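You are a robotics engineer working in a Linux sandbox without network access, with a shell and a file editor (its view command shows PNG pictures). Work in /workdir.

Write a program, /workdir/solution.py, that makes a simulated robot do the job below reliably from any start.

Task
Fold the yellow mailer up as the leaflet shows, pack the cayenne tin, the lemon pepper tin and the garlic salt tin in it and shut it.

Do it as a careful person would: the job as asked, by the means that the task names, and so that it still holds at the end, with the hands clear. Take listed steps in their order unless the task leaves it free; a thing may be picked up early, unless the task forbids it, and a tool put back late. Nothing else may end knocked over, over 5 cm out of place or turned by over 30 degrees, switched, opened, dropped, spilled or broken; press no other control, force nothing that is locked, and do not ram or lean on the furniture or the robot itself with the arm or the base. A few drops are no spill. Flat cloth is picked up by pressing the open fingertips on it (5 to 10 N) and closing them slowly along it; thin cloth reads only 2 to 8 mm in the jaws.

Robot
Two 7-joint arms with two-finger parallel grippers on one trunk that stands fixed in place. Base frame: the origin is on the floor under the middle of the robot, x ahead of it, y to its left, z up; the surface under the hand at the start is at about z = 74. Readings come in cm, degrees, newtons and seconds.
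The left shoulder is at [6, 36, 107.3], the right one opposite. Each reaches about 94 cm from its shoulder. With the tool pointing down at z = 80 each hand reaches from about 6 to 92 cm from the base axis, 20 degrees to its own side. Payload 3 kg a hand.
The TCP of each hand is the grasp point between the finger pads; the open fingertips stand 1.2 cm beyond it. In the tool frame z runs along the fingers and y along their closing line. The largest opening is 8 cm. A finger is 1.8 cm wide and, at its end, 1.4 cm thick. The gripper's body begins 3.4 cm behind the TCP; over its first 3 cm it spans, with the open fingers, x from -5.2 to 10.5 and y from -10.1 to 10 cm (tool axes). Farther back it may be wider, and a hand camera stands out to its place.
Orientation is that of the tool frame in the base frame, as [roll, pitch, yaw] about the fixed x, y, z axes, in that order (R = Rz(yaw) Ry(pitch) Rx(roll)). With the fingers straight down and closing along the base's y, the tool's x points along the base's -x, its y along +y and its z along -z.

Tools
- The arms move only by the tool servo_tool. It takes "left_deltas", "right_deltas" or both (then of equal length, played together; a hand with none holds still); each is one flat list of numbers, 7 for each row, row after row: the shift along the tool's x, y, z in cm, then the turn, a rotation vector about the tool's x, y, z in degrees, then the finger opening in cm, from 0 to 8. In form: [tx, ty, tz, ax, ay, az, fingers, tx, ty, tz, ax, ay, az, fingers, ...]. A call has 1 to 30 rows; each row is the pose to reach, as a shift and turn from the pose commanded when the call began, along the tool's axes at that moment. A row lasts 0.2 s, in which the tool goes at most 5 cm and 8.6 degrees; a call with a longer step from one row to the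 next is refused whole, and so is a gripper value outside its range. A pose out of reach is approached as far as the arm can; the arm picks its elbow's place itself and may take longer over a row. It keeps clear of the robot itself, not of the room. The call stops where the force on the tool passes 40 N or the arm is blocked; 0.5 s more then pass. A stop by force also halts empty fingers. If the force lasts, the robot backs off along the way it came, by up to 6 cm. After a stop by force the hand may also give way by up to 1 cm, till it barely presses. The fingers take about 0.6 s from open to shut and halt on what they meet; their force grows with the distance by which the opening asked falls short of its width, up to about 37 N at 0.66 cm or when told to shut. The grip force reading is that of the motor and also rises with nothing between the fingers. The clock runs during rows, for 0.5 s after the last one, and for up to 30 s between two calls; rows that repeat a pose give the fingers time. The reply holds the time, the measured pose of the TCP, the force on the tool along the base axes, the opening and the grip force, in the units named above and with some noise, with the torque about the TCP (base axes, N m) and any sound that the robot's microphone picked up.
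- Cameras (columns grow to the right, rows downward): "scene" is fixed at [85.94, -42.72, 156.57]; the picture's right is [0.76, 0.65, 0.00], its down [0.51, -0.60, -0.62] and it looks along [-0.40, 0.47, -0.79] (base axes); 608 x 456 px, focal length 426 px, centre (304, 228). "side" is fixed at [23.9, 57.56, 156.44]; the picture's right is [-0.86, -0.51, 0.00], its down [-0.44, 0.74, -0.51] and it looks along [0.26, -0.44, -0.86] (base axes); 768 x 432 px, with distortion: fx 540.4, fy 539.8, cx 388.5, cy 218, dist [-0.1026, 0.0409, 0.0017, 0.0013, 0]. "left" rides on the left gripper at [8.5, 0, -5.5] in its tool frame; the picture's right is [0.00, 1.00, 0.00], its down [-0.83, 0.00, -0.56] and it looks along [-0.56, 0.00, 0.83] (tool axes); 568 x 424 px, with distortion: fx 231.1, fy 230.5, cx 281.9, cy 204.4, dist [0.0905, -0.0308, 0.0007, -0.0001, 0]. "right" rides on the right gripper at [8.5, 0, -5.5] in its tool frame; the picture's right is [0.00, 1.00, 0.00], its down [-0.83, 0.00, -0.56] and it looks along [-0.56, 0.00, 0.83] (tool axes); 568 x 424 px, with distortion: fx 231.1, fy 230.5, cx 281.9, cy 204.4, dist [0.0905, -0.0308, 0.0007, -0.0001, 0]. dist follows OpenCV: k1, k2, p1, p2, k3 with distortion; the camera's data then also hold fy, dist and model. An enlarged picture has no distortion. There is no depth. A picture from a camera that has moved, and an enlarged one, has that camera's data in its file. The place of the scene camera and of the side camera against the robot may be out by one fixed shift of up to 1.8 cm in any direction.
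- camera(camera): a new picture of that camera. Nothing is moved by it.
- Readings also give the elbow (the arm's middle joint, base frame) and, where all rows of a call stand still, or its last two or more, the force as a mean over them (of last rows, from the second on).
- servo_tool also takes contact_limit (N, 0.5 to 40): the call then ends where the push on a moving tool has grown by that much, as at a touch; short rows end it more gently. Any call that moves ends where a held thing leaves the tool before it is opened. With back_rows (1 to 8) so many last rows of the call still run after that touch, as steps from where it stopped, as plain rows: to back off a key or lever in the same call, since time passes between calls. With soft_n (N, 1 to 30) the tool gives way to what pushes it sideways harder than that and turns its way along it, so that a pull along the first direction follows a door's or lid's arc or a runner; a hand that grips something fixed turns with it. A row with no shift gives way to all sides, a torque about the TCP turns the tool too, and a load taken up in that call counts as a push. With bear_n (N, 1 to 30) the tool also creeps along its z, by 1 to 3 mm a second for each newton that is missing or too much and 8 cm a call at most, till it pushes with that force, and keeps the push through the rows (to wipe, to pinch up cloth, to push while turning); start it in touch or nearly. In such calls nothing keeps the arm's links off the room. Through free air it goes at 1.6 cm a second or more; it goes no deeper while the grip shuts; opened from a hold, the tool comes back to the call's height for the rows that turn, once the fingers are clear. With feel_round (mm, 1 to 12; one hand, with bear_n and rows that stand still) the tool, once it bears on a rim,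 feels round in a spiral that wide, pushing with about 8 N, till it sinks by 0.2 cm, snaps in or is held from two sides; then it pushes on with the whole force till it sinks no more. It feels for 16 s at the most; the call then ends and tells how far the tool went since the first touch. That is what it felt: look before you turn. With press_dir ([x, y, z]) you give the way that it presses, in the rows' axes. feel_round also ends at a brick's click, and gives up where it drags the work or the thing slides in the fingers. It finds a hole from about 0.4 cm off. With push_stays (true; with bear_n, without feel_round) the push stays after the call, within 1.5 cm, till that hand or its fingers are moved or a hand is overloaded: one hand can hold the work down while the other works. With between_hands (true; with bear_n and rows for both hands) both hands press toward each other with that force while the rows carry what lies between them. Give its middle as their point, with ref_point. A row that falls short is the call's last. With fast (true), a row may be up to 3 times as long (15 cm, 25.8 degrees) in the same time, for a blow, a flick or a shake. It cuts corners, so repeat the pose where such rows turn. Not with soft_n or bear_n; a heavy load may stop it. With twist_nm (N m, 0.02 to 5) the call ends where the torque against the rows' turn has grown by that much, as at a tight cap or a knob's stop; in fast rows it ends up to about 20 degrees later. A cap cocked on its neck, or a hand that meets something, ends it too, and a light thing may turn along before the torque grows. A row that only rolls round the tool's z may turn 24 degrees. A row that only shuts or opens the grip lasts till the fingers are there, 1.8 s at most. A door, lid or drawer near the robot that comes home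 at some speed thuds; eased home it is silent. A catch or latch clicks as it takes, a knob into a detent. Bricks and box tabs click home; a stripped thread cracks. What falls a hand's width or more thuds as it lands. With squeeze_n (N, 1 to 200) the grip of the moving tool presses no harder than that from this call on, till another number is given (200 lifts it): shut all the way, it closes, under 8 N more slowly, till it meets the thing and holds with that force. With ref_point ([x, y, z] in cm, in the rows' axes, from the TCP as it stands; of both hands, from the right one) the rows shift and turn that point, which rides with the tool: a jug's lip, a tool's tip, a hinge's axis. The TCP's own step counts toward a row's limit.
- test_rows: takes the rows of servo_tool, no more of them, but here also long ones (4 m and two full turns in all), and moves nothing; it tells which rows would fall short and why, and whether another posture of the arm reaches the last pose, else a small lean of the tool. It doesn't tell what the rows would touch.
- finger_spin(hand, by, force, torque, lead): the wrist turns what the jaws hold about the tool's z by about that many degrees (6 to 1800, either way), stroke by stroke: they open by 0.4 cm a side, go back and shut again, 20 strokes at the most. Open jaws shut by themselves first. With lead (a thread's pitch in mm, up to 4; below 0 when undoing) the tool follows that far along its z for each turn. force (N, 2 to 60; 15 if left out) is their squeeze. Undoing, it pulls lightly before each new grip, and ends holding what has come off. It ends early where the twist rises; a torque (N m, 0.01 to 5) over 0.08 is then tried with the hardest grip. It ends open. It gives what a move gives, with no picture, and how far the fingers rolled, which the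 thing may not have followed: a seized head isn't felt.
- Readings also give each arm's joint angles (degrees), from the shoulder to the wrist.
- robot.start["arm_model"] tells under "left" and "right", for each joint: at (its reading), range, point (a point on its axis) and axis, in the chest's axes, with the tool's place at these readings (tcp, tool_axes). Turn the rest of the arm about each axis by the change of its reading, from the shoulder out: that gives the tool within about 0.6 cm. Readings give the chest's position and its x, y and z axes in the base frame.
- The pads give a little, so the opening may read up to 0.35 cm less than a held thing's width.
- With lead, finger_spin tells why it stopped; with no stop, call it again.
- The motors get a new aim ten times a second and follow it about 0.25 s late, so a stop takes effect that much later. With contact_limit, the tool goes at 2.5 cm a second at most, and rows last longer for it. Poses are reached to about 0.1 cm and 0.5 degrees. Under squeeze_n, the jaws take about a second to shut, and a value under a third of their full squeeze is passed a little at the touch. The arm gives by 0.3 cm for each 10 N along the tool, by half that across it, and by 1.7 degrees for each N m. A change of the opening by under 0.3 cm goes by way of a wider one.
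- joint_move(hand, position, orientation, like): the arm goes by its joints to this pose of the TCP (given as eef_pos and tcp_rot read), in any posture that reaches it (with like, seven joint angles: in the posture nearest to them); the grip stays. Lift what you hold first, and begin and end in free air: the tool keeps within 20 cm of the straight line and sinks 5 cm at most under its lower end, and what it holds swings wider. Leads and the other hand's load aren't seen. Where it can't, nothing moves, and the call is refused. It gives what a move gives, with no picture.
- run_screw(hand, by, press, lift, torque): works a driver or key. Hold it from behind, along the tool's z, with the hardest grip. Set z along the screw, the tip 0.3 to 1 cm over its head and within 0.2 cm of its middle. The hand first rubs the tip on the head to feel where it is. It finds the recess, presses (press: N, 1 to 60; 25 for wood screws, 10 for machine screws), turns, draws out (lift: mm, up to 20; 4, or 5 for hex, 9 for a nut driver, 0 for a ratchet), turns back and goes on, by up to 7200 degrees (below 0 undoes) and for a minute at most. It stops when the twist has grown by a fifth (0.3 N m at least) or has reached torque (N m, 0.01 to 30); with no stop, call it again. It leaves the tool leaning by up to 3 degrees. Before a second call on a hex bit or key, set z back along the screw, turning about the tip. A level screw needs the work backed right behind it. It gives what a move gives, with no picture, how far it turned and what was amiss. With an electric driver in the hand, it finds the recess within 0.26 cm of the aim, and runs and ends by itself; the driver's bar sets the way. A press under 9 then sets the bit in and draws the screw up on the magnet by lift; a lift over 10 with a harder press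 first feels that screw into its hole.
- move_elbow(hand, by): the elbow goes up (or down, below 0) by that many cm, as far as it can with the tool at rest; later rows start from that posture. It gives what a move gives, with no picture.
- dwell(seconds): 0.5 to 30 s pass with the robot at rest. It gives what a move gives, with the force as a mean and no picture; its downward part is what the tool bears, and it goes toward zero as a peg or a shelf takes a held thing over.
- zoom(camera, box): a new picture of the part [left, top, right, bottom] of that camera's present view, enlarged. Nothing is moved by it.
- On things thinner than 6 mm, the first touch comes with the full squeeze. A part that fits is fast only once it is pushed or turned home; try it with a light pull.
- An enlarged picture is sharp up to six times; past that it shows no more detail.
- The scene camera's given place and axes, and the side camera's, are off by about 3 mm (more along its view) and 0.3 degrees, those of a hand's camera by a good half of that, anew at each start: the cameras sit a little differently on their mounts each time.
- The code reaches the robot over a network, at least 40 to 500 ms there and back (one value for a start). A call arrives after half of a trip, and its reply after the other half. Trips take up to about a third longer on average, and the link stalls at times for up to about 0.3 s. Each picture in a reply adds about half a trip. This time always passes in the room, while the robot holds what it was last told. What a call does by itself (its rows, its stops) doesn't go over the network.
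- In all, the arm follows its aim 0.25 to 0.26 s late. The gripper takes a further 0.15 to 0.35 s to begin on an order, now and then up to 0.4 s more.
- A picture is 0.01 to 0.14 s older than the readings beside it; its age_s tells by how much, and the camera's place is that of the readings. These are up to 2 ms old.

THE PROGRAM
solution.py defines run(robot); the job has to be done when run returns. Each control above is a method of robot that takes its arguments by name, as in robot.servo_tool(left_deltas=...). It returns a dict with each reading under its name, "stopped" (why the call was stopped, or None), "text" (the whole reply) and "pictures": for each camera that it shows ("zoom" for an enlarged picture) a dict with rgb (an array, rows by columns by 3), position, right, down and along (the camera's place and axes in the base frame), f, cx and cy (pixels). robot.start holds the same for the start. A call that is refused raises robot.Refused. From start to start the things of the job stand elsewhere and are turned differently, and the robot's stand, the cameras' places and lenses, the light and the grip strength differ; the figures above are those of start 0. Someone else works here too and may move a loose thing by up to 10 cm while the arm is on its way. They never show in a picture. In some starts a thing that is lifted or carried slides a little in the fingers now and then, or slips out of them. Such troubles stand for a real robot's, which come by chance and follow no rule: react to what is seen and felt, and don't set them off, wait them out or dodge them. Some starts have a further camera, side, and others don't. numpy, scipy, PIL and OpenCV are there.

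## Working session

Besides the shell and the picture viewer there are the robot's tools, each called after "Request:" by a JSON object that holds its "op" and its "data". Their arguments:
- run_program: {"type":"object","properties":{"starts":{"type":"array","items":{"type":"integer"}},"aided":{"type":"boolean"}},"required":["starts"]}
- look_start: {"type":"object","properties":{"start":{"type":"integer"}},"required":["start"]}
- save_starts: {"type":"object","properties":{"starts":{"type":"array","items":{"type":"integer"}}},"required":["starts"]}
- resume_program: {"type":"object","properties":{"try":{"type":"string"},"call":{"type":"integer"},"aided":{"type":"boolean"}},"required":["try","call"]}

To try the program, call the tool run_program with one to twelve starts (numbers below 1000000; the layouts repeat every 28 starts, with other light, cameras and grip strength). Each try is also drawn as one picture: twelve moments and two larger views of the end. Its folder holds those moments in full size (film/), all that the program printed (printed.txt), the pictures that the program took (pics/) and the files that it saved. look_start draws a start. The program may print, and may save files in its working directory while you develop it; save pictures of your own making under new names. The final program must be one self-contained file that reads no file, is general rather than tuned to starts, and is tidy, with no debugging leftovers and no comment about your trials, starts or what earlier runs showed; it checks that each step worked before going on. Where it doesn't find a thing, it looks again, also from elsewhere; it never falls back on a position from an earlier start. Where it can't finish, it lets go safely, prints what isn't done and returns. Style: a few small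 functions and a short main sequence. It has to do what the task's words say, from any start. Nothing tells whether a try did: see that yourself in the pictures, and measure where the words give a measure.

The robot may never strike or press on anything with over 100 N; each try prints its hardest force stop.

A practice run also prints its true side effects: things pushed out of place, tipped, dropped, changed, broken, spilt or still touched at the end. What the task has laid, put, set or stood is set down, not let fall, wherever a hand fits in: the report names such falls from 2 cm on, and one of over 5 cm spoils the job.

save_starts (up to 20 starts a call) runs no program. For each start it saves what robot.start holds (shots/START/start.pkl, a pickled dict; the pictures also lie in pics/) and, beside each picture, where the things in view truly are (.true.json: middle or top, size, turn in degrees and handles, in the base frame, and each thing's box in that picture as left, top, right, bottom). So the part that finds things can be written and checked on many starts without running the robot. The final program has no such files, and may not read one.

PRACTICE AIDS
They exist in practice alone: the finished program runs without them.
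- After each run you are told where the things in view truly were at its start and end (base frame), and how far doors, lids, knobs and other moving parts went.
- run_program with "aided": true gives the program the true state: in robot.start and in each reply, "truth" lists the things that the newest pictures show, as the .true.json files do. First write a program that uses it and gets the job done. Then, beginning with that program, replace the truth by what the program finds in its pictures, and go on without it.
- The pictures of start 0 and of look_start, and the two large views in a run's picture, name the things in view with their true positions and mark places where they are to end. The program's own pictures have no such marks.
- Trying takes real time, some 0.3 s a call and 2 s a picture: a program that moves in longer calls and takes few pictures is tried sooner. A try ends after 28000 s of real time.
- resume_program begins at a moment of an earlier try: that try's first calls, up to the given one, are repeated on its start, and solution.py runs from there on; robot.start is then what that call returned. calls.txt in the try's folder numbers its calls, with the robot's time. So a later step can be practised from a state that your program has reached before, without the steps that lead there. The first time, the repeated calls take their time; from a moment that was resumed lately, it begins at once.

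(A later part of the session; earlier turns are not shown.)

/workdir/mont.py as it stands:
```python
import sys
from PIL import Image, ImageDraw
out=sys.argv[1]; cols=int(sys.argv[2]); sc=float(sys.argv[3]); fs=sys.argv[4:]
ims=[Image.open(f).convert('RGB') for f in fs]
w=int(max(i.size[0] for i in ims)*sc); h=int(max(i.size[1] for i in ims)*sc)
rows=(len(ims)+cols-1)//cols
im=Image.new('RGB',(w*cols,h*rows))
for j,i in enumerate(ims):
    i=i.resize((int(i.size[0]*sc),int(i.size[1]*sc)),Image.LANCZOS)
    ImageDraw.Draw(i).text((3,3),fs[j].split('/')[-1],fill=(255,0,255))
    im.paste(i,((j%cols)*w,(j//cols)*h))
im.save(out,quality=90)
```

Request:
{"op": "resume_program", "data": {"try": "057_start14", "call": 42, "aided": true}}

```text
start 14: the program ran to its end; ended at 170 s after 33 calls; force stops 0; side effects: fry mailer front is still touched; picture: runs/060_start14/film.png
truly, at the start (base frame, cm): yellow mailer middle [52.2, 21.9, 74.1], turned -23.0 degrees; cayenne tin middle [47.2, -18.7, 75.6], turned -105.0 degrees; yellow mailer inside top [52.4, 22.3, 74.3], turned -23.0 degrees; lemon pepper tin middle [55.3, -21.3, 75.6], turned -110.0 degrees; garlic salt tin middle [63.4, -24.0, 75.6], turned -104.0 degrees; yellow mailer back wall middle [55.3, 29.4, 74.1], turned to -0.0 degrees (shut 90.0, open 0.0); yellow mailer right back ear middle [66.1, 24.7, 74.1], turned to 0.0 degrees (shut 90.0, open 0.0); yellow mailer right lid wing middle [68.4, 32.6, 74.1], turned to 0.0 degrees (shut 90.0, open 0.0); yellow mailer lid middle [58.4, 36.7, 74.1], turned to -0.0 degrees (shut 90.0, open 0.0); yellow mailer right outer wall middle [64.0, 17.0, 74.1], turned to -0.0 degrees (shut 90.0, open 0.0); yellow mailer right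 wall top middle [67.0, 15.7, 74.1], turned to -0.0 degrees (shut 90.0, open 0.0); yellow mailer tuck flap middle [61.3, 43.7, 74.1], turned to -0.0 degrees (shut 90.0, open 0.0); yellow mailer right inner wall middle [70.0, 14.5, 74.1], turned to -0.0 degrees (shut 90.0, open 0.0); yellow mailer left back ear middle [44.4, 33.8, 74.1], turned to 0.0 degrees (shut 90.0, open 0.0); yellow mailer left lid wing middle [48.4, 40.9, 74.1], turned to 0.0 degrees (shut 90.0, open 0.0); yellow mailer front wall middle [49.1, 14.5, 74.1], turned to 0.0 degrees (shut 90.0, open 0.0)
truly, at the end (base frame, cm): yellow mailer middle [50.0, 24.3, 74.2], turned -90.0 degrees; cayenne tin middle [47.2, -18.7, 75.6], turned -105.0 degrees; yellow mailer inside top [50.4, 24.3, 74.3], turned -90.0 degrees; lemon pepper tin middle [55.3, -21.3, 75.6], turned -110.0 degrees; garlic salt tin middle [63.4, -24.0, 75.6], turned -104.0 degrees; yellow mailer right front ear middle [44.9, 12.5, 77.0], turned to 0.0 degrees (shut 90.0, open 0.0); yellow mailer front wall middle [44.8, 24.3, 77.1], turned to 89.1 degrees (shut 90.0, open 0.0); yellow mailer right outer wall middle [50.1, 11.5, 74.2], turned to 0.4 degrees (shut 90.0, open 0.0); yellow mailer right wall top middle [50.1, 8.2, 74.2], turned to -0.0 degrees (shut 90.0, open 0.0); yellow mailer right back ear middle [56.1, 12.6, 76.8], turned to -6.9 degrees (shut 90.0, open 0.0); yellow mailer back wall middle [55.8, 24.3, 77.1], turned to 77.9 degrees (shut 90.0, open 0.0); yellow mailer left wall top middle [50.0, 37.8, 79.1], turned to 37.1 degrees (shut 90.0, open 0.0); yellow mailer right lid wing middle [59.6, 13.5, 83.8], turned to -0.0 degrees (shut 90.0, open 0.0); yellow mailer left inner wall middle [50.0, 35.1, 80.4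], turned to 73.1 degrees (shut 90.0, open 0.0); yellow mailer left front ear middle [47.0, 33.8, 77.0], turned to 88.2 degrees (shut 90.0, open 0.0); yellow mailer lid middle [59.6, 24.3, 83.8], turned to -27.3 degrees (shut 90.0, open 0.0)
truly, parts that move: yellow mailer back wall turns from 90 (shut) to 0 (open) degrees: -0 at the start, -0 to 90.8 on the way, 77.9 at the end; yellow mailer right back ear turns from 90 (shut) to 0 (open) degrees: 0 at the start, -6.9 to 0 on the way, -6.9 at the end; yellow mailer right lid wing turns from 90 (shut) to 0 (open) degrees: 0 at the start, 0 to 0 on the way, -0 at the end; yellow mailer lid turns from 90 (shut) to 0 (open) degrees: -0 at the start, -29.9 to -0 on the way, -27.3 at the end; yellow mailer right outer wall turns from 90 (shut) to 0 (open) degrees: -0 at the start, -0 to 0.4 on the way, 0.4 at the end; yellow mailer right wall top turns from 90 (shut) to 0 (open) degrees: -0 at the start, -0 to -0 on the way, -0 at the end; yellow mailer tuck flap turns from 90 (shut) to 0 (open) degrees: -0 at the start, -0.6 to -0 on the way, -0.6 at the end; yellow mailer right inner wall turns from 90 (shut) to 0 (open) degrees: -0 at the start, -0 to -0 on the way, -0 at the end
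[2] nudge L[-12.55   9.67  10.3 ] F[-1.5  0.4 -0.7] M=50.0,24.1,-90.0 bw=91 fw=89 l=-26 lbe=78 llwg=4 rbe=-7
[3] nudged L[-19.04  12.56   8.75] M=50.0,24.1,-89.7 bw=81 llwg=2
[5] raised R[ 6.52 -3.96  8.3 ] g0.29 M=50.6,24.1,-90.0 tilt27 bw=76 fw=63 l=-27 lfe=88
[6] under L[-22.3   -1.81   1.45] M=50.6,24.1,-89.8 tilt27 lbe=77
[7] lowered R[ 6.5  -5.12  3.75] F[0.6 0.8 1.5] g0.29 M=50.1,24.1,-90.6 tilt1 bw=75 fw=88 liw=3 low=8 lwt=4
[8] bear R[ 6.52 -5.11  3.65] F[ 1.6 -0.6  9.2] g0.29 M=50.1,24.1,-90.6 fw=89
[9] rest L[-17.59  -1.93   6.54] liw=10 llwg=1 low=35 lwt=16
[10] poke L[-14.78  -1.96   9.77] M=50.1,24.1,-90.0 lbe=78 liw=9 low=57
[11] turned L[-14.91  -0.92   9.53] F[-1.6 -0.8  0.8] liw=8 low=60 lwt=14
[12] opened L[-17.48  -0.9    7.99] M=50.0,24.1,-89.8 bw=74 lbe=79 low=61 lwt=13
[13] hem40 L[-10.9    0.04   7.7 ] lbe=90 lfe=90 liw=15 low=90 lwt=24
[14] hem90 L[-7.8   0.1   5.61] F[-0.3 -0.3  2.2] M=50.1,24.1,-90.0 lbe=96 liw=22 lwt=63
   [16] pic scene  lbe=95 lwt=65
[17] hem105 L[-7.77  0.05  4.63] F[-0.7  1.3  0.5] lbe=91 lfe=89 liw=34 low=87 lwt=72
[18] hem120 L[-7.81  0.03  3.85] F[-0.6 -0.5  2.2] M=50.0,24.1,-90.0 lbe=94 liw=56 low=89 lwt=64
[19] hem135 L[-8.12  0.09  3.14] F[-1.9  0.8  0. ] g3.7 M=50.1,24.0,-90.3 lbe=91 liw=75 lwt=62
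[20] hem148 L[-8.36  0.07  2.63] F[-1.6  0.   0.5] M=50.1,24.1,-90.1 bw=75 lbe=89 liw=89 low=88 lwt=59
[21] hem160 L[-8.71  0.09  2.37] F[ 0.4 -0.1  4.9] M=50.1,24.1,-90.0 liw=105 low=89 lwt=53
[22] LEFT left L[-9.1   0.06  2.2 ] F[ 6.1 -1.6  3.4] g1.83 R[ 6.43 -5.15  3.63] F[-1.6  1.2  7.3] g0.29 stopped in row 3 (left hand): the held thing left the tool; the commanded pose is now the measured one M=50.1,24.2,-90.0 lbe=90 lfe=90 liw=120 low=90 lwt=45
[23] hem170 L[-9.1   0.05  2.2 ] F[ 4.6 -0.1  7. ] g1.83 bw=76 lwt=46
[24] shut L[-9.46 -0.1   2.18] F[ 9.4 -1.9  0.3] g1.6 M=50.0,24.4,-89.4 liw=122 lwt=47
[25] palm L[-9.45 -0.03  2.01] d[ 0.05 -0.03  0.21] F[ 6.5 -2.5  9.6] g1.66 liw=123 lwt=45
[26] palm L[-9.46 -0.03  1.99] d[ 0.04 -0.03  0.49] F[ 7.1 -6.6 15.8] g1.63 bw=77 liw=122 lwt=47
[27] palm L[-9.49 -0.02  1.96] d[ 0.01 -0.02  0.76] F[ 7.2 -5.1 19.8] g1.59 lwt=48
[28] palm L[-9.49  0.01  1.95] d[0.01 0.01 1.05] F[ 7.  -9.4 31.4] g1.59 fw=88 liw=120 lwt=50
[30] open L[-9.73 -0.03  1.98] bw=78 fw=89 lbe=89 lfe=89 liw=110 low=89
[31] up L[-9.56 -0.03  8.86] M=50.0,24.3,-89.8 lbe=78 lfe=88 liw=73 low=52 lwt=37
   [33] pic scene
```

```bash
cd /workdir; ls; cat mk.sh; cat lib0.py; cat last.sh
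```

```text
c.py
fitgap.py
fk.py
gapdata.pkl
geo.py
job.tmp
last.sh
lay.py
lib0.py
mk.sh
mont.py
ortho.py
pics
runs
shots
solution.py
start0
summ.py
tab.py
#!/bin/bash
cat /workdir/lib0.py - > /workdir/solution.py
import numpy as np, cv2, time, re
from scipy.spatial.transform import Rotation as Ro
A=np.array
np.set_printoptions(suppress=True)
def unit(v): v=A(v,float); return v/np.linalg.norm(v)
def rot(ax,deg): return Ro.from_rotvec(unit(ax)*np.radians(deg)).as_matrix()
def cs(a): return np.cos(np.radians(a)),np.sin(np.radians(a))
def heading(o): return np.degrees(np.arctan2(o[1],o[0]))
def wrap(a,mid=0): return (a-mid+180)%360-180+mid
X,Y,Z=np.eye(3)
DOWN=np.diag([1.,-1,-1])
def hand(cam,lean=0,roll=0): return rot(Z,cam)@DOWN@rot(Y,-lean)@rot(X,roll)
def tilt(R,toward,deg): return rot(np.cross(Z,[*cs(toward),0]),deg)@R
def split(R):
    ax=np.cross(-Z,R[:,2]); n=np.linalg.norm(ax); sw=ax/n*np.arctan2(n,-R[2,2]) if n>1e-9 else ax
    return heading((Ro.from_rotvec(-sw).as_matrix()@R)[:,0]),sw
def join(tw,sw): return Ro.from_rotvec(sw).as_matrix()@rot(Z,tw)@DOWN
def proj(c,P):
    d=A(P,float)-c['position']; z=d@c['along']; x=d@c['right']/z; y=d@c['down']/z
    if 'dist' in c:
        k1,k2,p1,p2,k3=c['dist']; r2=x*x+y*y; k=1+k1*r2+k2*r2*r2
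        x,y=x*k+2*p1*x*y+p2*(r2+2*x*x), y*k+p1*(r2+2*y*y)+2*p2*x*y
    return c['cx']+c['f']*x, c['cy']+c.get('fy',c['f'])*y
SH={'left':A([6,36,107.3]),'right':A([6,-36,107.3])}
class Bot:
    joints=False; verbose=True
    def __init__(s,robot):
        s.r=robot; s.last=robot.start; s.o=np.zeros(3); s.M=np.eye(3); s.cmd={}; s.var={}; s.holding={}; s.cams=dict(robot.start.get('pictures') or {})
        if 'left_eef_pos' not in s.last: s.last=robot.dwell(seconds=0.5)
        for h in SH: s.sync(h); s.cmd[h][2]=float(np.clip(s.last[h+'_grip_width'],0,8))
    def frame(s,x,y,yaw,z=74.0): s.o=A([x,y,z]); s.M=rot(Z,yaw)
    def meas(s,h):
        R=Ro.from_euler('xyz',s.last[h+'_tcp_rot'],degrees=True).as_matrix(); return A(s.last[h+'_eef_pos']),R
    def sync(s,h):
        p,R=s.meas(h); s.cmd[h]=[p,R,s.cmd[h][2] if h in s.cmd else 8.0]; s.var[h]=3.
    def pose(s,h):
        p,R,g=s.cmd[h]; return s.M.T@(p+1.2*R[:,2]-s.o), s.M.T@R, g
    def tip(s,h):
        p,R=s.meas(h); return s.M.T@(p+1.2*R[:,2]-s.o)
    def force(s,h): return s.M.T@A(s.last[h+'_force'])
    def turn(s,h,R0,R1,t1):
        a,b=split(R0)[0],split(R1)[0]; d=wrap(b-a)
        if abs(d)<50: return d
        j7=s.last[h+'_joint angles'][6]; sg=1 if h=='left' else -1
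        daz=heading(t1-SH[h])-heading(s.meas(h)[0]-SH[h]); d0=wrap(a-split(s.meas(h)[1])[0])
        return min((d,d-360,d+360),key=lambda x:abs(j7+sg*(d0+x-daz)+45))
    def go(s,left=None,right=None,step=4.0,turn=8.0,hold=0,tag='',**kw):
        paths={h:([w] if isinstance(w,tuple) else list(w)) for h,w in (('left',left),('right',right)) if w is not None}
        n=max(len(w) for w in paths.values()); rows={h:[] for h in paths}; cur={h:list(s.cmd[h]) for h in paths}
        for i in range(n):
            tg={};k=1
            for h,w in paths.items():
                t,R,g=(tuple(w[min(i,len(w)-1)])+(None,None))[:3]
                R0=cur[h][1]; R=R0 if R is None else s.M@R; g=cur[h][2] if g is None else g
                t0=cur[h][0]+1.2*R0[:,2]; t=t0 if t is None else s.o+s.M@A(t,float)
                a,sw=split(R0); da=s.turn(h,R0,R,t); ds=split(R)[1]-sw
                tg[h]=(t0,t,a,da,sw,ds,g); k=max(k,int(np.ceil(np.linalg.norm(t-t0)/step-1e-6)),int(np.ceil((np.degrees(np.linalg.norm(ds))+abs(da))/turn-1e-6)))
            for h,(t0,t,a,da,sw,ds,g) in tg.items():
                for f in np.arange(1,k+1)/k:
                    R=join(a+da*f,sw+ds*f); rows[h].append([t0+(t-t0)*f-1.2*R[:,2],R,g])
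                cur[h]=rows[h][-1]
        for h in rows: rows[h]+= [rows[h][-1]]*hold
        a=0; tries=0
        for h in rows:
            if 'bear_n' not in kw: s.holding.pop(h,None)
        N=len(rows[h])
        while a<N:
            args={}
            for h in rows:
                p0,R0,_=s.cmd[h]
                args[h+'_deltas']=[float(x) for p,R,g in rows[h][a:a+30] for x in (*(R0.T@(p-p0)),*Ro.from_matrix(R0.T@R).as_rotvec(degrees=True),g)]
            s.last=s.r.servo_tool(**args,**kw)
            for h in rows: s.cmd[h]=list(rows[h][a:a+30][-1])
            why=s.last['stopped'] or ('short' if 'short by' in s.last['text'] else None)
            if why or 'bear_n' in kw or 'soft_n' in kw:
                for h in (s.cmd if s.last['stopped'] else rows): s.sync(h)
            else:
                for h in rows:
                    if np.linalg.norm(s.force(h))<1.5 and s.tip(h)[2]>0.8:
                        k=s.var[h]/(s.var[h]+1); s.var[h]*=1-k; p,R=s.meas(h)
                        s.cmd[h][0]=s.cmd[h][0]+k*(p-s.cmd[h][0]); s.cmd[h][1]=Ro.from_rotvec(k*Ro.from_matrix(R@s.cmd[h][1].T).as_rotvec()).as_matrix()@s.cmd[h][1]
            m=re.search(r'stopped in row (\d+) \((\w+) hand\): the force',s.last['text'])
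            if m and tries<2 and 'bear_n' not in kw and 'contact_limit' not in kw:
                tries+=1; a+=max(int(m[1])-2,0); s.say('SPIKE '+m[2]); print('   ',s.last['stopped'])
                for k,(n,d) in list(s.holding.items()): press(s,k,n,d)
                continue
            m=re.search(r'stopped in row (\d+) \((\w+) hand\): the held',s.last['text'])
            if m and tries<4:
                tries+=1; a+=max(int(m[1])-2,0); s.say('LEFT '+m[2]); continue
            if why: break
            a+=30
        s.say(tag,list(rows),why)
        if why and s.strict and 'contact_limit' not in kw: raise Halt
        return why
    strict=True
    def say(s,tag,hs=('left','right'),why=None):
        extra=[l for l in s.last['text'].split('\n') if not l.startswith(('left_','right_','chest','time','stops so')) and 'joints allow' not in l]
        if tag or extra:
            o=[]
            for h in hs:
                e=np.degrees(Ro.from_matrix(s.meas(h)[1].T@s.cmd[h][1]).magnitude()); d=s.tip(h)-s.pose(h)[0]
                o.append(f"{h[0].upper()}{np.round(s.tip(h),2)}"+(f" d{np.round(d,2)}" if np.abs(d).max()>0.15 else '')+(f" rot{e:.1f}" if e>1 else '')+(f" F{np.round(s.force(h),1)}" if np.abs(s.force(h)).max()>1.2 else '')+(f" g{s.last[h+'_grip_width']}" if abs(s.last[h+'_grip_width']-s.cmd[h][2])>0.05 else '')+(' q%s'%np.round(s.last[h+'_joint angles']).astype(int) if s.joints or why else ''))
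            print(f"[{s.r._n-1}] {tag}",*o,*[e[:200] for e in extra],s.anglestr(s.last) if s.verbose else '')
    def dwell(s,t=0.5,tag='dwell'):
        s.last=s.r.dwell(seconds=t); s.say(tag)
    def snap(s,cam='scene',at=(0,3,3),half=20,tag=''):
        if cam not in s.cams or cam in SH: s.cams[cam]=s.r.camera(camera=cam)['pictures'][cam]
        c=s.cams[cam]; P=s.o+s.M@A(at,float); x,y=proj(c,P); w=half*c['f']/((P-c['position'])@c['along']); H,W=c['rgb'].shape[:2]; w=min(w,W/2); h=w*H/W
        x=np.clip(x,w,W-w); y=np.clip(y,h,H-h)
        r=s.r.zoom(camera=cam,box=[int(x-w),int(y-h),int(x+w),int(y+h)])
        print(f'   [{s.r._n-1}] pic {cam} {tag}',s.anglestr(r)); return r
    shown={}
    def anglestr(s,r):
        o=[]
        for t in r.get('truth') or []:
            if 'now' in t: k=''.join(w[0] for w in t['name'].split()[2:])+('' if 'wing' not in t['name'] else 'g'); v='%d'%round(t['now'])
            elif t['name']=='yellow mailer': k='M'; v='%.1f,%.1f,%.1f'%truth_pose(r)+(f" tilt{t['tilt']}" if t['tilt'] else '')
            else: continue
            if s.shown.get(k,'0')!=v: o.append(k+'='+v); s.shown[k]=v
        return ' '.join(sorted(o))
class Halt(Exception): pass
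def truth_pose(r):
    th={t['name'].replace('yellow mailer','').strip():t for t in r['truth']}
    loc={'front wall':(0,-5.15),'back wall':(0,5.15),'left outer wall':(-9.82,0),'right outer wall':(9.82,0)}
    a=[(0,0)];q=[th['']['centre'][:2]]
    for n,p in loc.items():
        if n in th: a.append(p); q.append(th[n]['pivot'][:2])
    for s,sg in (('left',-1),('right',1)):
        if s+' wall top' in th and s+' outer wall' in th and abs(th[s+' outer wall']['now'])<3: a.append((15.74*sg,0)); q.append(th[s+' wall top']['pivot'][:2])
    if len(a)<2: return (*q[0],th['']['yaw'])
    a=A(a,float)@[1,1j]; q=A(q)@[1,1j]; e=np.sum((q-q.mean())*np.conj(a-a.mean())); e/=abs(e); o=q.mean()-e*a.mean()
    return o.real,o.imag,np.degrees(np.angle(e))
def touch(R,point,n,half=(0.9,1.4)):
    n=A(n,float); c=-sum(np.clip((R[:,i]@n)*6,-1,1)*half[i]*R[:,i] for i in (0,1))
    return A(point,float)-c
def chain(angles,lens,v0=5.15):
    p=A([0,v0,0.14]); a=0
    for t,l in zip(angles,lens):
        a+=t; c,s=cs(a); p=p+l*A([0,c,s])
    return p,A([0,s,-c])
def vz(v,z,u=0): return A([u,v,z],float)
def edge_pt(H,o,a,r,below):
    c,s=cs(a); return H+(r*c+0.14*s+0.9)*o+(r*s-0.14*c-below)*Z
def poke(H,o,a,r,R=None):
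    c,s=cs(a); n=s*o-c*Z
    return (H+r*(c*o+s*Z)+0.14*n+0.9*o,R)
def run(robot):
    b=Bot(robot)
    try: job(b,robot)
    except Halt:
        print('HALT'); b.snap('scene')
def poke(H,o,a,r,lean=0):
    c,s=cs(a); n=s*o-c*Z; R=hand(heading(o),lean)
    return (H+r*(c*o+s*Z)+0.14*n+0.9*np.clip((R[:,0]@n)*5,-1,1)*R[:,0],R)
def press(b,h,n=10,d=(0,0,-1),rows=6):
    b.go(**{h:(None,)},hold=rows,bear_n=n,push_stays=True,press_dir=[float(x) for x in b.pose(h)[1].T@A(d,float)],tag='bear')
def press(b,h,n=9,d=(0,0,-1),rows=7):
    for i in range(3):
        try: b.go(**{h:(None,)},hold=rows,bear_n=n,push_stays=True,press_dir=[float(x) for x in b.pose(h)[1].T@A(d,float)],tag='bear'); b.holding[h]=(n,d); return
        except Halt: pass
    raise Halt
def rest(H,o,a,r,lean,d):
    c,s=cs(a); R=hand(heading(o),lean); C=H+r*(c*o+s*Z)+0.14*(s*o-c*Z)
    return (C+0.9*R[:,0]+d*R[:,2],R)
def knee(a,l,s,lean):
    H=vz(5.15,0.14); c,sn=cs(a); return poke(H+5.91*(c*Y+sn*Z),Y,a+l,s,lean)
def back12(b,hu=-3,hv=-1.5,hl=15):
    RL=hand(90); RR=hand(-90,hl); H=vz(5.15,0.14); o=Y; L=21.15
    b.go(left=((0,27.8,12),RL,4),right=((hu,hv,12),RR,6))
    b.go(left=((0,27.8,0.8),),right=((hu,hv,1.0),))
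    G=lambda w,**k: b.go(left=w,**k)
    press(b,'right',10)
    G(((0,27.4,0.03),),step=0.2)
    p=b.pose('left')[0]
    for i in range(9):
        p=p-0.07*Y; G((p,),hold=1)
        if b.force('left')[1]>5: break
    G([(p+edge_pt(H,o,x,L-0.015*x-0.0016*max(x-16,0)**2,0.1)-edge_pt(H,o,0,L,0.1),) for x in np.linspace(0,31,9)[1:]],hold=8,tag='arc')
    G([(b.pose('left')[0]+2.5*Y,),(vz(28.5,5),hand(90,20)),(vz(28.5,0.6),),(vz(27.1,0.6),)],step=2,tag='under')
    G([rest(H,o,a,21.35,l,d) for a,l,d in ((7,27,1.4),(10,35,2),(15,42,2.3),(22,48,2.3),(30,50,2.3),(45,50,2.3))],step=1.5,tag='rest')
    G([knee(a,28,12.5,50) for a in (35,55,80)],step=1.5,tag='poke')
    G([knee(a,l,s,45) for a,l,s in ((72,24,8),(66,20,4),(62,15,1.5))],step=1.5,tag='slide')
def flift(b,h,H,o,L,amax,u=0,g=4,shrink=0.004,lean=0,n=5,cam=None):
    G=lambda w,**k: b.go(**{h:w},**k)
    e=H+(L+1.1)*o; e[2]=0.03
    G((e,),step=0.25)
    p=b.pose(h)[0]
    for i in range(9):
        p=p-0.07*o; G((p,),hold=1)
        if b.force(h)@o>n: break
    b.say('pre',[h])
    for a0,a1 in ((0,amax/3),(amax/3,amax*2/3),(amax*2/3,amax)):
        G([(p+edge_pt(H,o,x,L-shrink*x,0.1)-edge_pt(H,o,0,L,0.1),) for x in np.linspace(a0,a1,6)[1:]],tag='arc %d'%a1)
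def pinch(H,o,a,r,ha=None,side=1):
    c,s=cs(a); ha=a if ha is None else ha
    return H+r*(c*o+s*Z), tilt(hand(heading(o)+90*side),heading(o),90-ha)
def back(b,hu=-1,hv=-2,hl=24,hold=12):
    RL=hand(90); RR=hand(-93,hl); H=vz(5.15,0.14); o=Y; L=21.15
    b.go(left=((0,27.8,12),RL,4),right=((hu,hv,12),RR,6))
    b.go(left=((0,27.8,0.8),),right=((hu,hv,1.3),))
    G=lambda w,**k: b.go(left=w,**k)
    press(b,'right',13)
    G(((0,27.4,0.03),),step=0.2)
    p=b.pose('left')[0]
    for i in range(9):
        p=p-0.07*Y; G((p,),hold=1)
        if b.force('left')[1]>5: break
    G([(p+edge_pt(H,o,x,L-0.015*x-0.0016*max(x-16,0)**2,0.1)-edge_pt(H,o,0,L,0.1),) for x in np.linspace(0,31,9)[1:]],hold=8,tag='arc')
    G([(b.pose('left')[0]+2.5*Y,),(vz(28.5,5),hand(90,20)),(vz(28.5,0.6),),(vz(27.1,0.6),)],step=2)
    G([rest(H,o,a,21.35,l,d) for a,l,d in ((7,27,1.4),(10,35,2),(15,42,2.3),(22,48,2.3),(30,50,2.3),(45,50,2.3))],step=1.5)
    G([knee(a,28,12.5,50) for a in (35,55,80)],step=1.5,tag='poke')
    G([knee(72,24,8,45),(vz(12,7),),(vz(11,4.2),hand(90,42))],step=1.5,tag='down')
    G([poke(H,Y,a,r,l) for a,r,l in ((72,5.2,42),(90,5.4,44),(105,5.3,44),(122,5.1,42),(138,4.7,38),(149,4.4,35))],step=0.7,tag='146')
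    for i in range(8):
        t=b.tip('left')-H; a=np.degrees(np.arctan2(t[2],t[1])+np.arcsin(0.14/np.hypot(*t[1:])))
        if a>144 or np.linalg.norm(b.force('left'))>22: break
        G((b.pose('left')[0]-0.2*unit([0,0.35,0.94]),),hold=1,tag='more %.0f'%a)
    b.dwell(hold)
    G([poke(H,Y,a,4.6,l) for a,l in ((140,35),(130,38),(110,43),(90,43),(70,42))]+[(vz(20,6),),(vz(24,24),hand(90,10),0)],step=2,tag='away')
    b.go(right=[((hu,hv,1.6),),((hu,-14,10),)],step=2,tag='off')
def tipto(a,r=18.5,e0=74): return vz(5.15,0.14)+r*vz(*cs(e0-a))-0.9*Y
def wallgrip(tilt_,ha,u=4,r=3.7,wa=None):
    c,s=cs(tilt_); wa=ha if wa is None else wa
    return vz(5.15-10.3*c,0.14+10.3*s,u)+r*vz(-cs(wa)[0],cs(wa)[1]), tilt(hand(0),-90,90-ha)
HU,HL=6.5,22
def wallgrip(tilt_,ha,u=HU,r=3.7,wa=None,sg=1):
    c,s=cs(tilt_); wa=ha if wa is None else wa
    return vz(5.15-10.3*c,0.14+10.3*s,u*sg)+r*vz(-cs(wa)[0],cs(wa)[1]), tilt(hand(90-90*sg,HL),-90,90-ha)
def front(b):
    b.frame(*truth_pose(b.last)); G=lambda w,**k: b.go(left=w,**k)
    P=lambda e,r=18.6: vz(5.15,0.14)+r*vz(*cs(e))
    R=tilt(hand(180),90,40)
    G([(P(62)-7*R[:,2],R,8),(P(62),)],tag='over'); G((None,None,3.5),hold=2)
    G([(P(e,r),tilt(hand(180),90,l)) for e,l,r in ((52,42,18.6),(40,44,18.6),(26,44,18.8),(12,42,19.3))],step=1,tag='tip')
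    p,R=wallgrip(38,58,wa=38)
    b.go(right=[(p-8*R[:,2],R,8),(p,)],step=2,tag='in')
    b.go(right=(None,None,0),hold=4,tag='shut')
    G([(None,None,8),(P(12,19.3)+[0,4,4],),(vz(30,22),hand(180))],tag='let go')
    b.go(right=[wallgrip(t,a) for t,a in ((32,58),(22,62),(12,68),(4,75),(0,82),(0,90),(0,98))],step=0.7,turn=3,hold=8,tag='98')
    b.go(right=wallgrip(0,90),turn=2,tag='90')
def carry(b,h,x,y,yaw):
    p,R,g=b.pose(h); o0=b.o.copy(); y0=heading(b.M[:,0]); n=int(abs(wrap(yaw-y0))/6)+2; w=[]
    for f in np.arange(1,n+1)/n:
        M=rot(Z,y0+wrap(yaw-y0)*f); o=o0+(A([x,y,74])-o0)*f
        w.append((b.M.T@(o+M@p-b.o),b.M.T@M@R))
    b.go(**{h:w},step=2); b.frame(x,y,yaw); b.say('carried',[h])
def tipoff(R,n): return sum(np.clip((R[:,i]@n)*4,-1,1)*k*R[:,i] for i,k in ((0,0.9),(1,1.4)))
def earpt(sg,fb,e,R,beta=90,r=3.3,z=3.2):
    up=A([0,fb*cs(beta)[0],cs(beta)[1]]); inn=A([0,-fb*cs(beta)[1],cs(beta)[0]]); c,s=cs(e)
    d=sg*c*X+s*inn; n=sg*s*X-c*inn; p=A([9.5*sg,5.15*fb,0.14])+r*d+0.14*n+tipoff(R,n)
    return p+up*(z-p[2])/up[2]
def ears(b,sg,emax=140,hold=8):
    h='left' if sg<0 else 'right'; G=lambda w,**k: b.go(**{h:w},**k); R=hand(-90+45*sg,20)
    for fb,beta in ((-1,90),(1,80)):
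        E=lambda e: earpt(sg,fb,e,R,beta)
        s0=E(0)+fb*(1.8 if fb>0 else 0.8)*Y
        G([(s0+sg*4*X+(8*Z if fb<0 else 0),R,0),(s0+sg*4*X,),(s0,)],tag='at')
        G([(E(e),) for e in range(0,emax+1,10)],step=1,hold=hold,tag='ear')
        G([(E(e),) for e in range(emax,60,-20)]+[(A([17*sg,0,3.2]),)],step=1,tag='off')
def ears(b,sg,hold=8,which=(-1,1)):
    h='left' if sg<0 else 'right'; G=lambda w,**k: b.go(**{h:w},**k); R=hand(-90+45*sg,20)
    for fb,beta,emax in ((-1,90,132),(1,84,150)):
        if fb not in which: continue
        E=lambda e: earpt(sg,fb,e,R,beta,r=3.3 if fb<0 else np.interp(e,[50,110],[4.0,2.9]),z=3.2 if fb<0 else np.interp(e,[30,90],[3.2,2.6]))
        s0=E(0)+fb*(2 if fb>0 else 0.8)*Y
        G([(s0+sg*4*X+(8*Z if fb<0 else 0),R,0),(s0+sg*4*X,),(s0,)],tag='at')
        if fb>0:
            for a0,a1 in ((0,60),(70,80),(90,100)): G([(E(e),) for e in range(a0,a1+1,10)],step=1,tag='e%d'%a1)
        G([(E(e),) for e in np.linspace(0 if fb<0 else 110,emax,14 if fb<0 else 5)],step=1,hold=hold,tag='ear')
        G([(E(e),) for e in range(emax,60,-20)]+[(A([17*sg,0,3.2]),)],step=1,tag='off')
def sidelift(b,sg,amax=21):
    h='left' if sg<0 else 'right'; G=lambda w,**k: b.go(**{h:w},**k); o=sg*X; H=9.82*o+0.14*Z; L=12.33
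    G([(A([24*sg,0,5]),hand(heading(o)),4),(A([24*sg,0,0.7]),)]); G((A([23.5*sg,0,0.03]),),step=0.25)
    p=b.pose(h)[0]
    for i in range(14):
        p=p-0.08*o; G((p,),hold=1)
        if b.force(h)@o>3.5: break
    b.say('pre',[h]); a0=0
    for a in (amax*0.4,amax*0.75,amax):
        G([(p+edge_pt(H,o,x,L-0.0014*x*x,0.1)-edge_pt(H,o,0,L,0.1),) for x in np.linspace(a0,a,4)[1:]],tag='arc %d'%a); a0=a
    b.dwell(2)
    G([(b.pose(h)[0]+2.5*o,),(A([24*sg,0,1]),)],step=1,tag='off')
def side(b,sg):
    h,k=('left','right') if sg<0 else ('right','left'); G=lambda w,**kw: b.go(**{h:w},**kw); K=lambda w,**kw: b.go(**{k:w},**kw)
    o=sg*X; H=9.82*o+0.14*Z-2.0*Y; p0=b.pose(k)[0]; up=5
    G([(A([27*sg,-2.5,6]),hand(heading(o),30),0)])
    K((p0+vz(10.3*(1-cs(29)[0]),up),),step=1,tag='raised')
    G([(A([25*sg,-2,1.4]),),(A([22.3*sg,-2,1.4]),)],step=1,tag='under')
    K((p0+0.2*Z,),step=0.6,tag='lowered'); press(b,k,9)
    G([rest(H,o,a,r,l,d) for a,r,l,d in ((16,12.3,32,1.8),(22,12.25,40,2.1),(30,12.2,47,2.2),(45,12.2,48,2.2))],step=1,tag='rest')
    G([poke(H,o,a,11,45) for a in (45,55,68)],step=1,tag='poke')
    def strad(P,n,rho,g,tw=1):
        R=tilt(hand(heading(o)-sg*tw*wrap(sg*(heading(o)+90))),heading(o),rho); c=cs(rho)[0]*o-cs(rho)[1]*Z
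        if g==0: return (P+tipoff(R,n),R,0)
        return (P+(g/2+0.7+0.7*np.clip(4*(c@n),-1,1))*c,R,g)
    c,s=cs(70); n=s*o-c*Z; P=H+10.8*(c*o+s*Z)+0.14*n+1.0*Y
    G([strad(P,n,l,0,t) for t,l in ((0.33,40),(0.66,35),(1,30))],tag='turned')
    G([strad(P,n,30,g) for g in (1.5,3,4.5,6)],step=0.4,tag='opened')
    def hem(f,r=4.1):
        c,s=cs(f); n=c*o+s*Z; a=cs(f/2)
        return 9.82*o+6.06*Z+0.68*(-a[1]*o+a[0]*Z)+r*(-s*o+c*Z)+0.14*n,n
    G([strad(*hem(f),30,6) for f in (-10,0,20,40)],step=1,tag='hem40')
    G([strad(*hem(f),l,5.6) for f,l in ((60,30),(75,28),(90,25))],step=1,tag='hem90')
    b.snap('scene',(9*sg,0,4),14)
    for f in (105,120,135,148,160,170):
        P,n=hem(f); rho=(180-f)*0.28; g=(10.0-P@o)/cs(rho)[0]; G(strad(P,n,rho,g),step=0.4,hold=2,tag='hem%d'%f)
    G((9.5*o+2.2*Z,hand(-90),0),step=0.3,hold=6,tag='shut',squeeze_n=8)
    for z in (1.8,1.5,1.2,0.9,0.6):
        G((9.5*o+z*Z,),hold=2,tag='palm')
        if b.force(h)[2]>26: break
    G((9.5*o+2.0*Z,),step=0.4,squeeze_n=200)
    G((None,None,4),hold=3,tag='open'); G((9.5*o+9*Z,),step=1,tag='up')
def nudge(b,sg):
    h='left' if sg<0 else 'right'; G=lambda w,**kw: b.go(**{h:w},**kw)
    G([(A([19*sg,5,8]),hand(90-90*sg,50),0),(A([19*sg,14,7.5]),),(A([12.5*sg,14,7.5]),)])
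    G([(A([12.5*sg,11.5,9.4]),),(A([12.5*sg,9.6,10.2]),)],step=0.8,tag='nudge')
    G([(A([12.5*sg,12.5,8.7]),),(A([19*sg,12.5,8.7]),)],step=1,tag='nudged')
#!/bin/bash
# last.sh N cols scale : montage of the last N program pictures of the newest run
d=$(ls -d runs/* | tail -1); python3 mont.py pics/b.jpg ${2:-2} ${3:-1} $(ls $d/pics/*.png | grep -v '/000_' | tail -${1:-2})
```

```bash
cd /workdir; cat fk.py; ls runs | tail -8; tail -60 solution.py
```

```text
import numpy as np, pickle
from scipy.spatial.transform import Rotation as Ro
AM=pickle.load(open('/workdir/shots/25/start.pkl','rb'))['arm_model']
def fk(h,q,am=AM):
    m=am[h]; R=np.eye(3); t=np.array([0,0,107.3]); P=[];Ax=[]
    for p,a,q0,qq in zip(m['point'],m['axis'],m['at'],q):
        p=np.array(p);a=np.array(a)/np.linalg.norm(a); P.append(R@p+t); Ax.append(R@a)
        r=Ro.from_rotvec(a*np.radians(qq-q0)).as_matrix(); t=t+R@(p-r@p); R=R@r
    return np.array(P),np.array(Ax),R@m['tcp']+t,R@np.array(m['tool_axes']).T
A=np.array
Q0={'left':A([5.,10,2,115,0,52,6]),'right':A([15.,5,5,120,0,53,17])}
def ik(h,tip,R,q=None,n=60):
    q=(Q0[h] if q is None else q).astype(float).copy(); rg=A(AM[h]['range'])
    tgt=A(tip)-1.2*R[:,2]
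    for i in range(n):
        P,Ax,t,Rc=fk(h,q); e=np.r_[tgt-t,20*Ro.from_matrix(R@Rc.T).as_rotvec()]
        if np.abs(e).max()<0.01: break
        J=np.vstack([np.cross(Ax,t-P).T,20*Ax.T]); d=J.T@np.linalg.solve(J@J.T+4*np.eye(6),e)
        d*=min(1,0.25/np.abs(d).max()); q+=np.degrees(d); q[:6]=np.clip(q[:6],rg[:6,0],rg[:6,1])
    q[6]=(q[6]+225)%360-225
    return q,np.abs(e).max()
def spheres(h,q):
    P,Ax,t,R=fk(h,q); W=P[5]; y=Ax[5]*(-1 if h=='left' else 1); f=Ax[4]*np.sign(Ax[4]@(W-P[3])); x,yy,z=R.T; tip=t+1.2*z
    caps=[(P[3]-5*Ax[3],P[3]+5*Ax[3],6.5),(W-36*f,W-23*f,6),(W-22*f+4*y,W-5*f+8.5*y,4),(W,W+8.5*y,5.2),(W,tip-21.9*z,5),(tip-26*z,tip-14*z,4.8),
      (tip-14*z,tip-14*z+6*yy,3.2),(tip-7.6*z-7.5*yy,tip-7.6*z+7.5*yy,3),(tip-7.3*z+9*x,tip-12*z+4*x,1.9),(tip-1.2*z,tip-5*z,1.2),(tip-8*z-3.6*x,tip-8*z-3*x,1.6)]
    return A([[*(a+(b-a)*s),r] for a,b,r in caps for s in np.linspace(0,1,6)])
def gap(ql,qr):
    a,b=spheres('left',ql)[:42],spheres('right',qr)[:42]
    d=np.linalg.norm(a[:,None,:3]-b[None,:,:3],axis=2)-a[:,None,3]-b[None,:,3]; i=np.unravel_index(d.argmin(),d.shape); return float(round(d.min(),1)),int(i[0]//6),int(i[1]//6)
def check(frame,L,Rr):
    from lib0 import rot,Z
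    M=rot(Z,frame[2]); o=A([frame[0],frame[1],74.])
    (ql,el),(qr,er)=ik('left',o+M@A(L[0],float),M@L[1]),ik('right',o+M@A(Rr[0],float),M@Rr[1])
    return gap(ql,qr),float(round(el,1)),float(round(er,1)),ql.round().astype(int),qr.round().astype(int)
053_start14
054_start14
055_start14
056_start14
057_start14
058_start14
059_start14
060_start14
        if fb not in which: continue
        E=lambda e: earpt(sg,fb,e,R,beta,r=3.3 if fb<0 else np.interp(e,[50,110],[4.0,2.9]),z=3.2 if fb<0 else np.interp(e,[30,90],[3.2,2.6]))
        s0=E(0)+fb*(2 if fb>0 else 0.8)*Y
        G([(s0+sg*4*X+(8*Z if fb<0 else 0),R,0),(s0+sg*4*X,),(s0,)],tag='at')
        if fb>0:
            for a0,a1 in ((0,60),(70,80),(90,100)): G([(E(e),) for e in range(a0,a1+1,10)],step=1,tag='e%d'%a1)
        G([(E(e),) for e in np.linspace(0 if fb<0 else 110,emax,14 if fb<0 else 5)],step=1,hold=hold,tag='ear')
        G([(E(e),) for e in range(emax,60,-20)]+[(A([17*sg,0,3.2]),)],step=1,tag='off')
def sidelift(b,sg,amax=21):
    h='left' if sg<0 else 'right'; G=lambda w,**k: b.go(**{h:w},**k); o=sg*X; H=9.82*o+0.14*Z; L=12.33
    G([(A([24*sg,0,5]),hand(heading(o)),4),(A([24*sg,0,0.7]),)]); G((A([23.5*sg,0,0.03]),),step=0.25)
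    p=b.pose(h)[0]
    for i in range(14):
        p=p-0.08*o; G((p,),hold=1)
        if b.force(h)@o>3.5: break
    b.say('pre',[h]); a0=0
    for a in (amax*0.4,amax*0.75,amax):
        G([(p+edge_pt(H,o,x,L-0.0014*x*x,0.1)-edge_pt(H,o,0,L,0.1),) for x in np.linspace(a0,a,4)[1:]],tag='arc %d'%a); a0=a
    b.dwell(2)
    G([(b.pose(h)[0]+2.5*o,),(A([24*sg,0,1]),)],step=1,tag='off')
def side(b,sg):
    h,k=('left','right') if sg<0 else ('right','left'); G=lambda w,**kw: b.go(**{h:w},**kw); K=lambda w,**kw: b.go(**{k:w},**kw)
    o=sg*X; H=9.82*o+0.14*Z-2.0*Y; p0=b.pose(k)[0]; up=5
    G([(A([27*sg,-2.5,6]),hand(heading(o),30),0)])
    K((p0+vz(10.3*(1-cs(29)[0]),up),),step=1,tag='raised')
    G([(A([25*sg,-2,1.4]),),(A([22.3*sg,-2,1.4]),)],step=1,tag='under')
    K((p0+0.2*Z,),step=0.6,tag='lowered'); press(b,k,9)
    G([rest(H,o,a,r,l,d) for a,r,l,d in ((16,12.3,32,1.8),(22,12.25,40,2.1),(30,12.2,47,2.2),(45,12.2,48,2.2))],step=1,tag='rest')
    G([poke(H,o,a,11,45) for a in (45,55,68)],step=1,tag='poke')
    def strad(P,n,rho,g,tw=1):
        R=tilt(hand(heading(o)-sg*tw*wrap(sg*(heading(o)+90))),heading(o),rho); c=cs(rho)[0]*o-cs(rho)[1]*Z
        if g==0: return (P+tipoff(R,n),R,0)
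        return (P+(g/2+0.7+0.7*np.clip(4*(c@n),-1,1))*c,R,g)
    c,s=cs(70); n=s*o-c*Z; P=H+10.8*(c*o+s*Z)+0.14*n+1.0*Y
    G([strad(P,n,l,0,t) for t,l in ((0.33,40),(0.66,35),(1,30))],tag='turned')
    G([strad(P,n,30,g) for g in (1.5,3,4.5,6)],step=0.4,tag='opened')
    def hem(f,r=4.1):
        c,s=cs(f); n=c*o+s*Z; a=cs(f/2)
        return 9.82*o+6.06*Z+0.68*(-a[1]*o+a[0]*Z)+r*(-s*o+c*Z)+0.14*n,n
    G([strad(*hem(f),30,6) for f in (-10,0,20,40)],step=1,tag='hem40')
    G([strad(*hem(f),l,5.6) for f,l in ((60,30),(75,28),(90,25))],step=1,tag='hem90')
    b.snap('scene',(9*sg,0,4),14)
    for f in (105,120,135,148,160,170):
        P,n=hem(f); rho=(180-f)*0.28; g=(10.0-P@o)/cs(rho)[0]; G(strad(P,n,rho,g),step=0.4,hold=2,tag='hem%d'%f)
    G((9.5*o+2.2*Z,hand(-90),0),step=0.3,hold=6,tag='shut',squeeze_n=8)
    for z in (1.8,1.5,1.2,0.9,0.6):
        G((9.5*o+z*Z,),hold=2,tag='palm')
        if b.force(h)[2]>26: break
    G((9.5*o+2.0*Z,),step=0.4,squeeze_n=200)
    G((None,None,4),hold=3,tag='open'); G((9.5*o+9*Z,),step=1,tag='up')
def nudge(b,sg):
    h='left' if sg<0 else 'right'; G=lambda w,**kw: b.go(**{h:w},**kw)
    G([(A([19*sg,5,8]),hand(90-90*sg,50),0),(A([19*sg,14,7.5]),),(A([12.5*sg,14,7.5]),)])
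    G([(A([12.5*sg,11.5,9.4]),),(A([12.5*sg,9.6,10.2]),)],step=0.8,tag='nudge')
    G([(A([12.5*sg,12.5,8.7]),),(A([19*sg,12.5,8.7]),)],step=1,tag='nudged')
def job(b,robot):
    b.frame(*truth_pose(robot.start)); b.cmd['right'][2]=0; b.cmd['left'][2]=0
    nudge(b,-1)
    side(b,-1)
    b.go(left=((-25,0,14),)); b.snap('scene',(-6,0,4),15)
```

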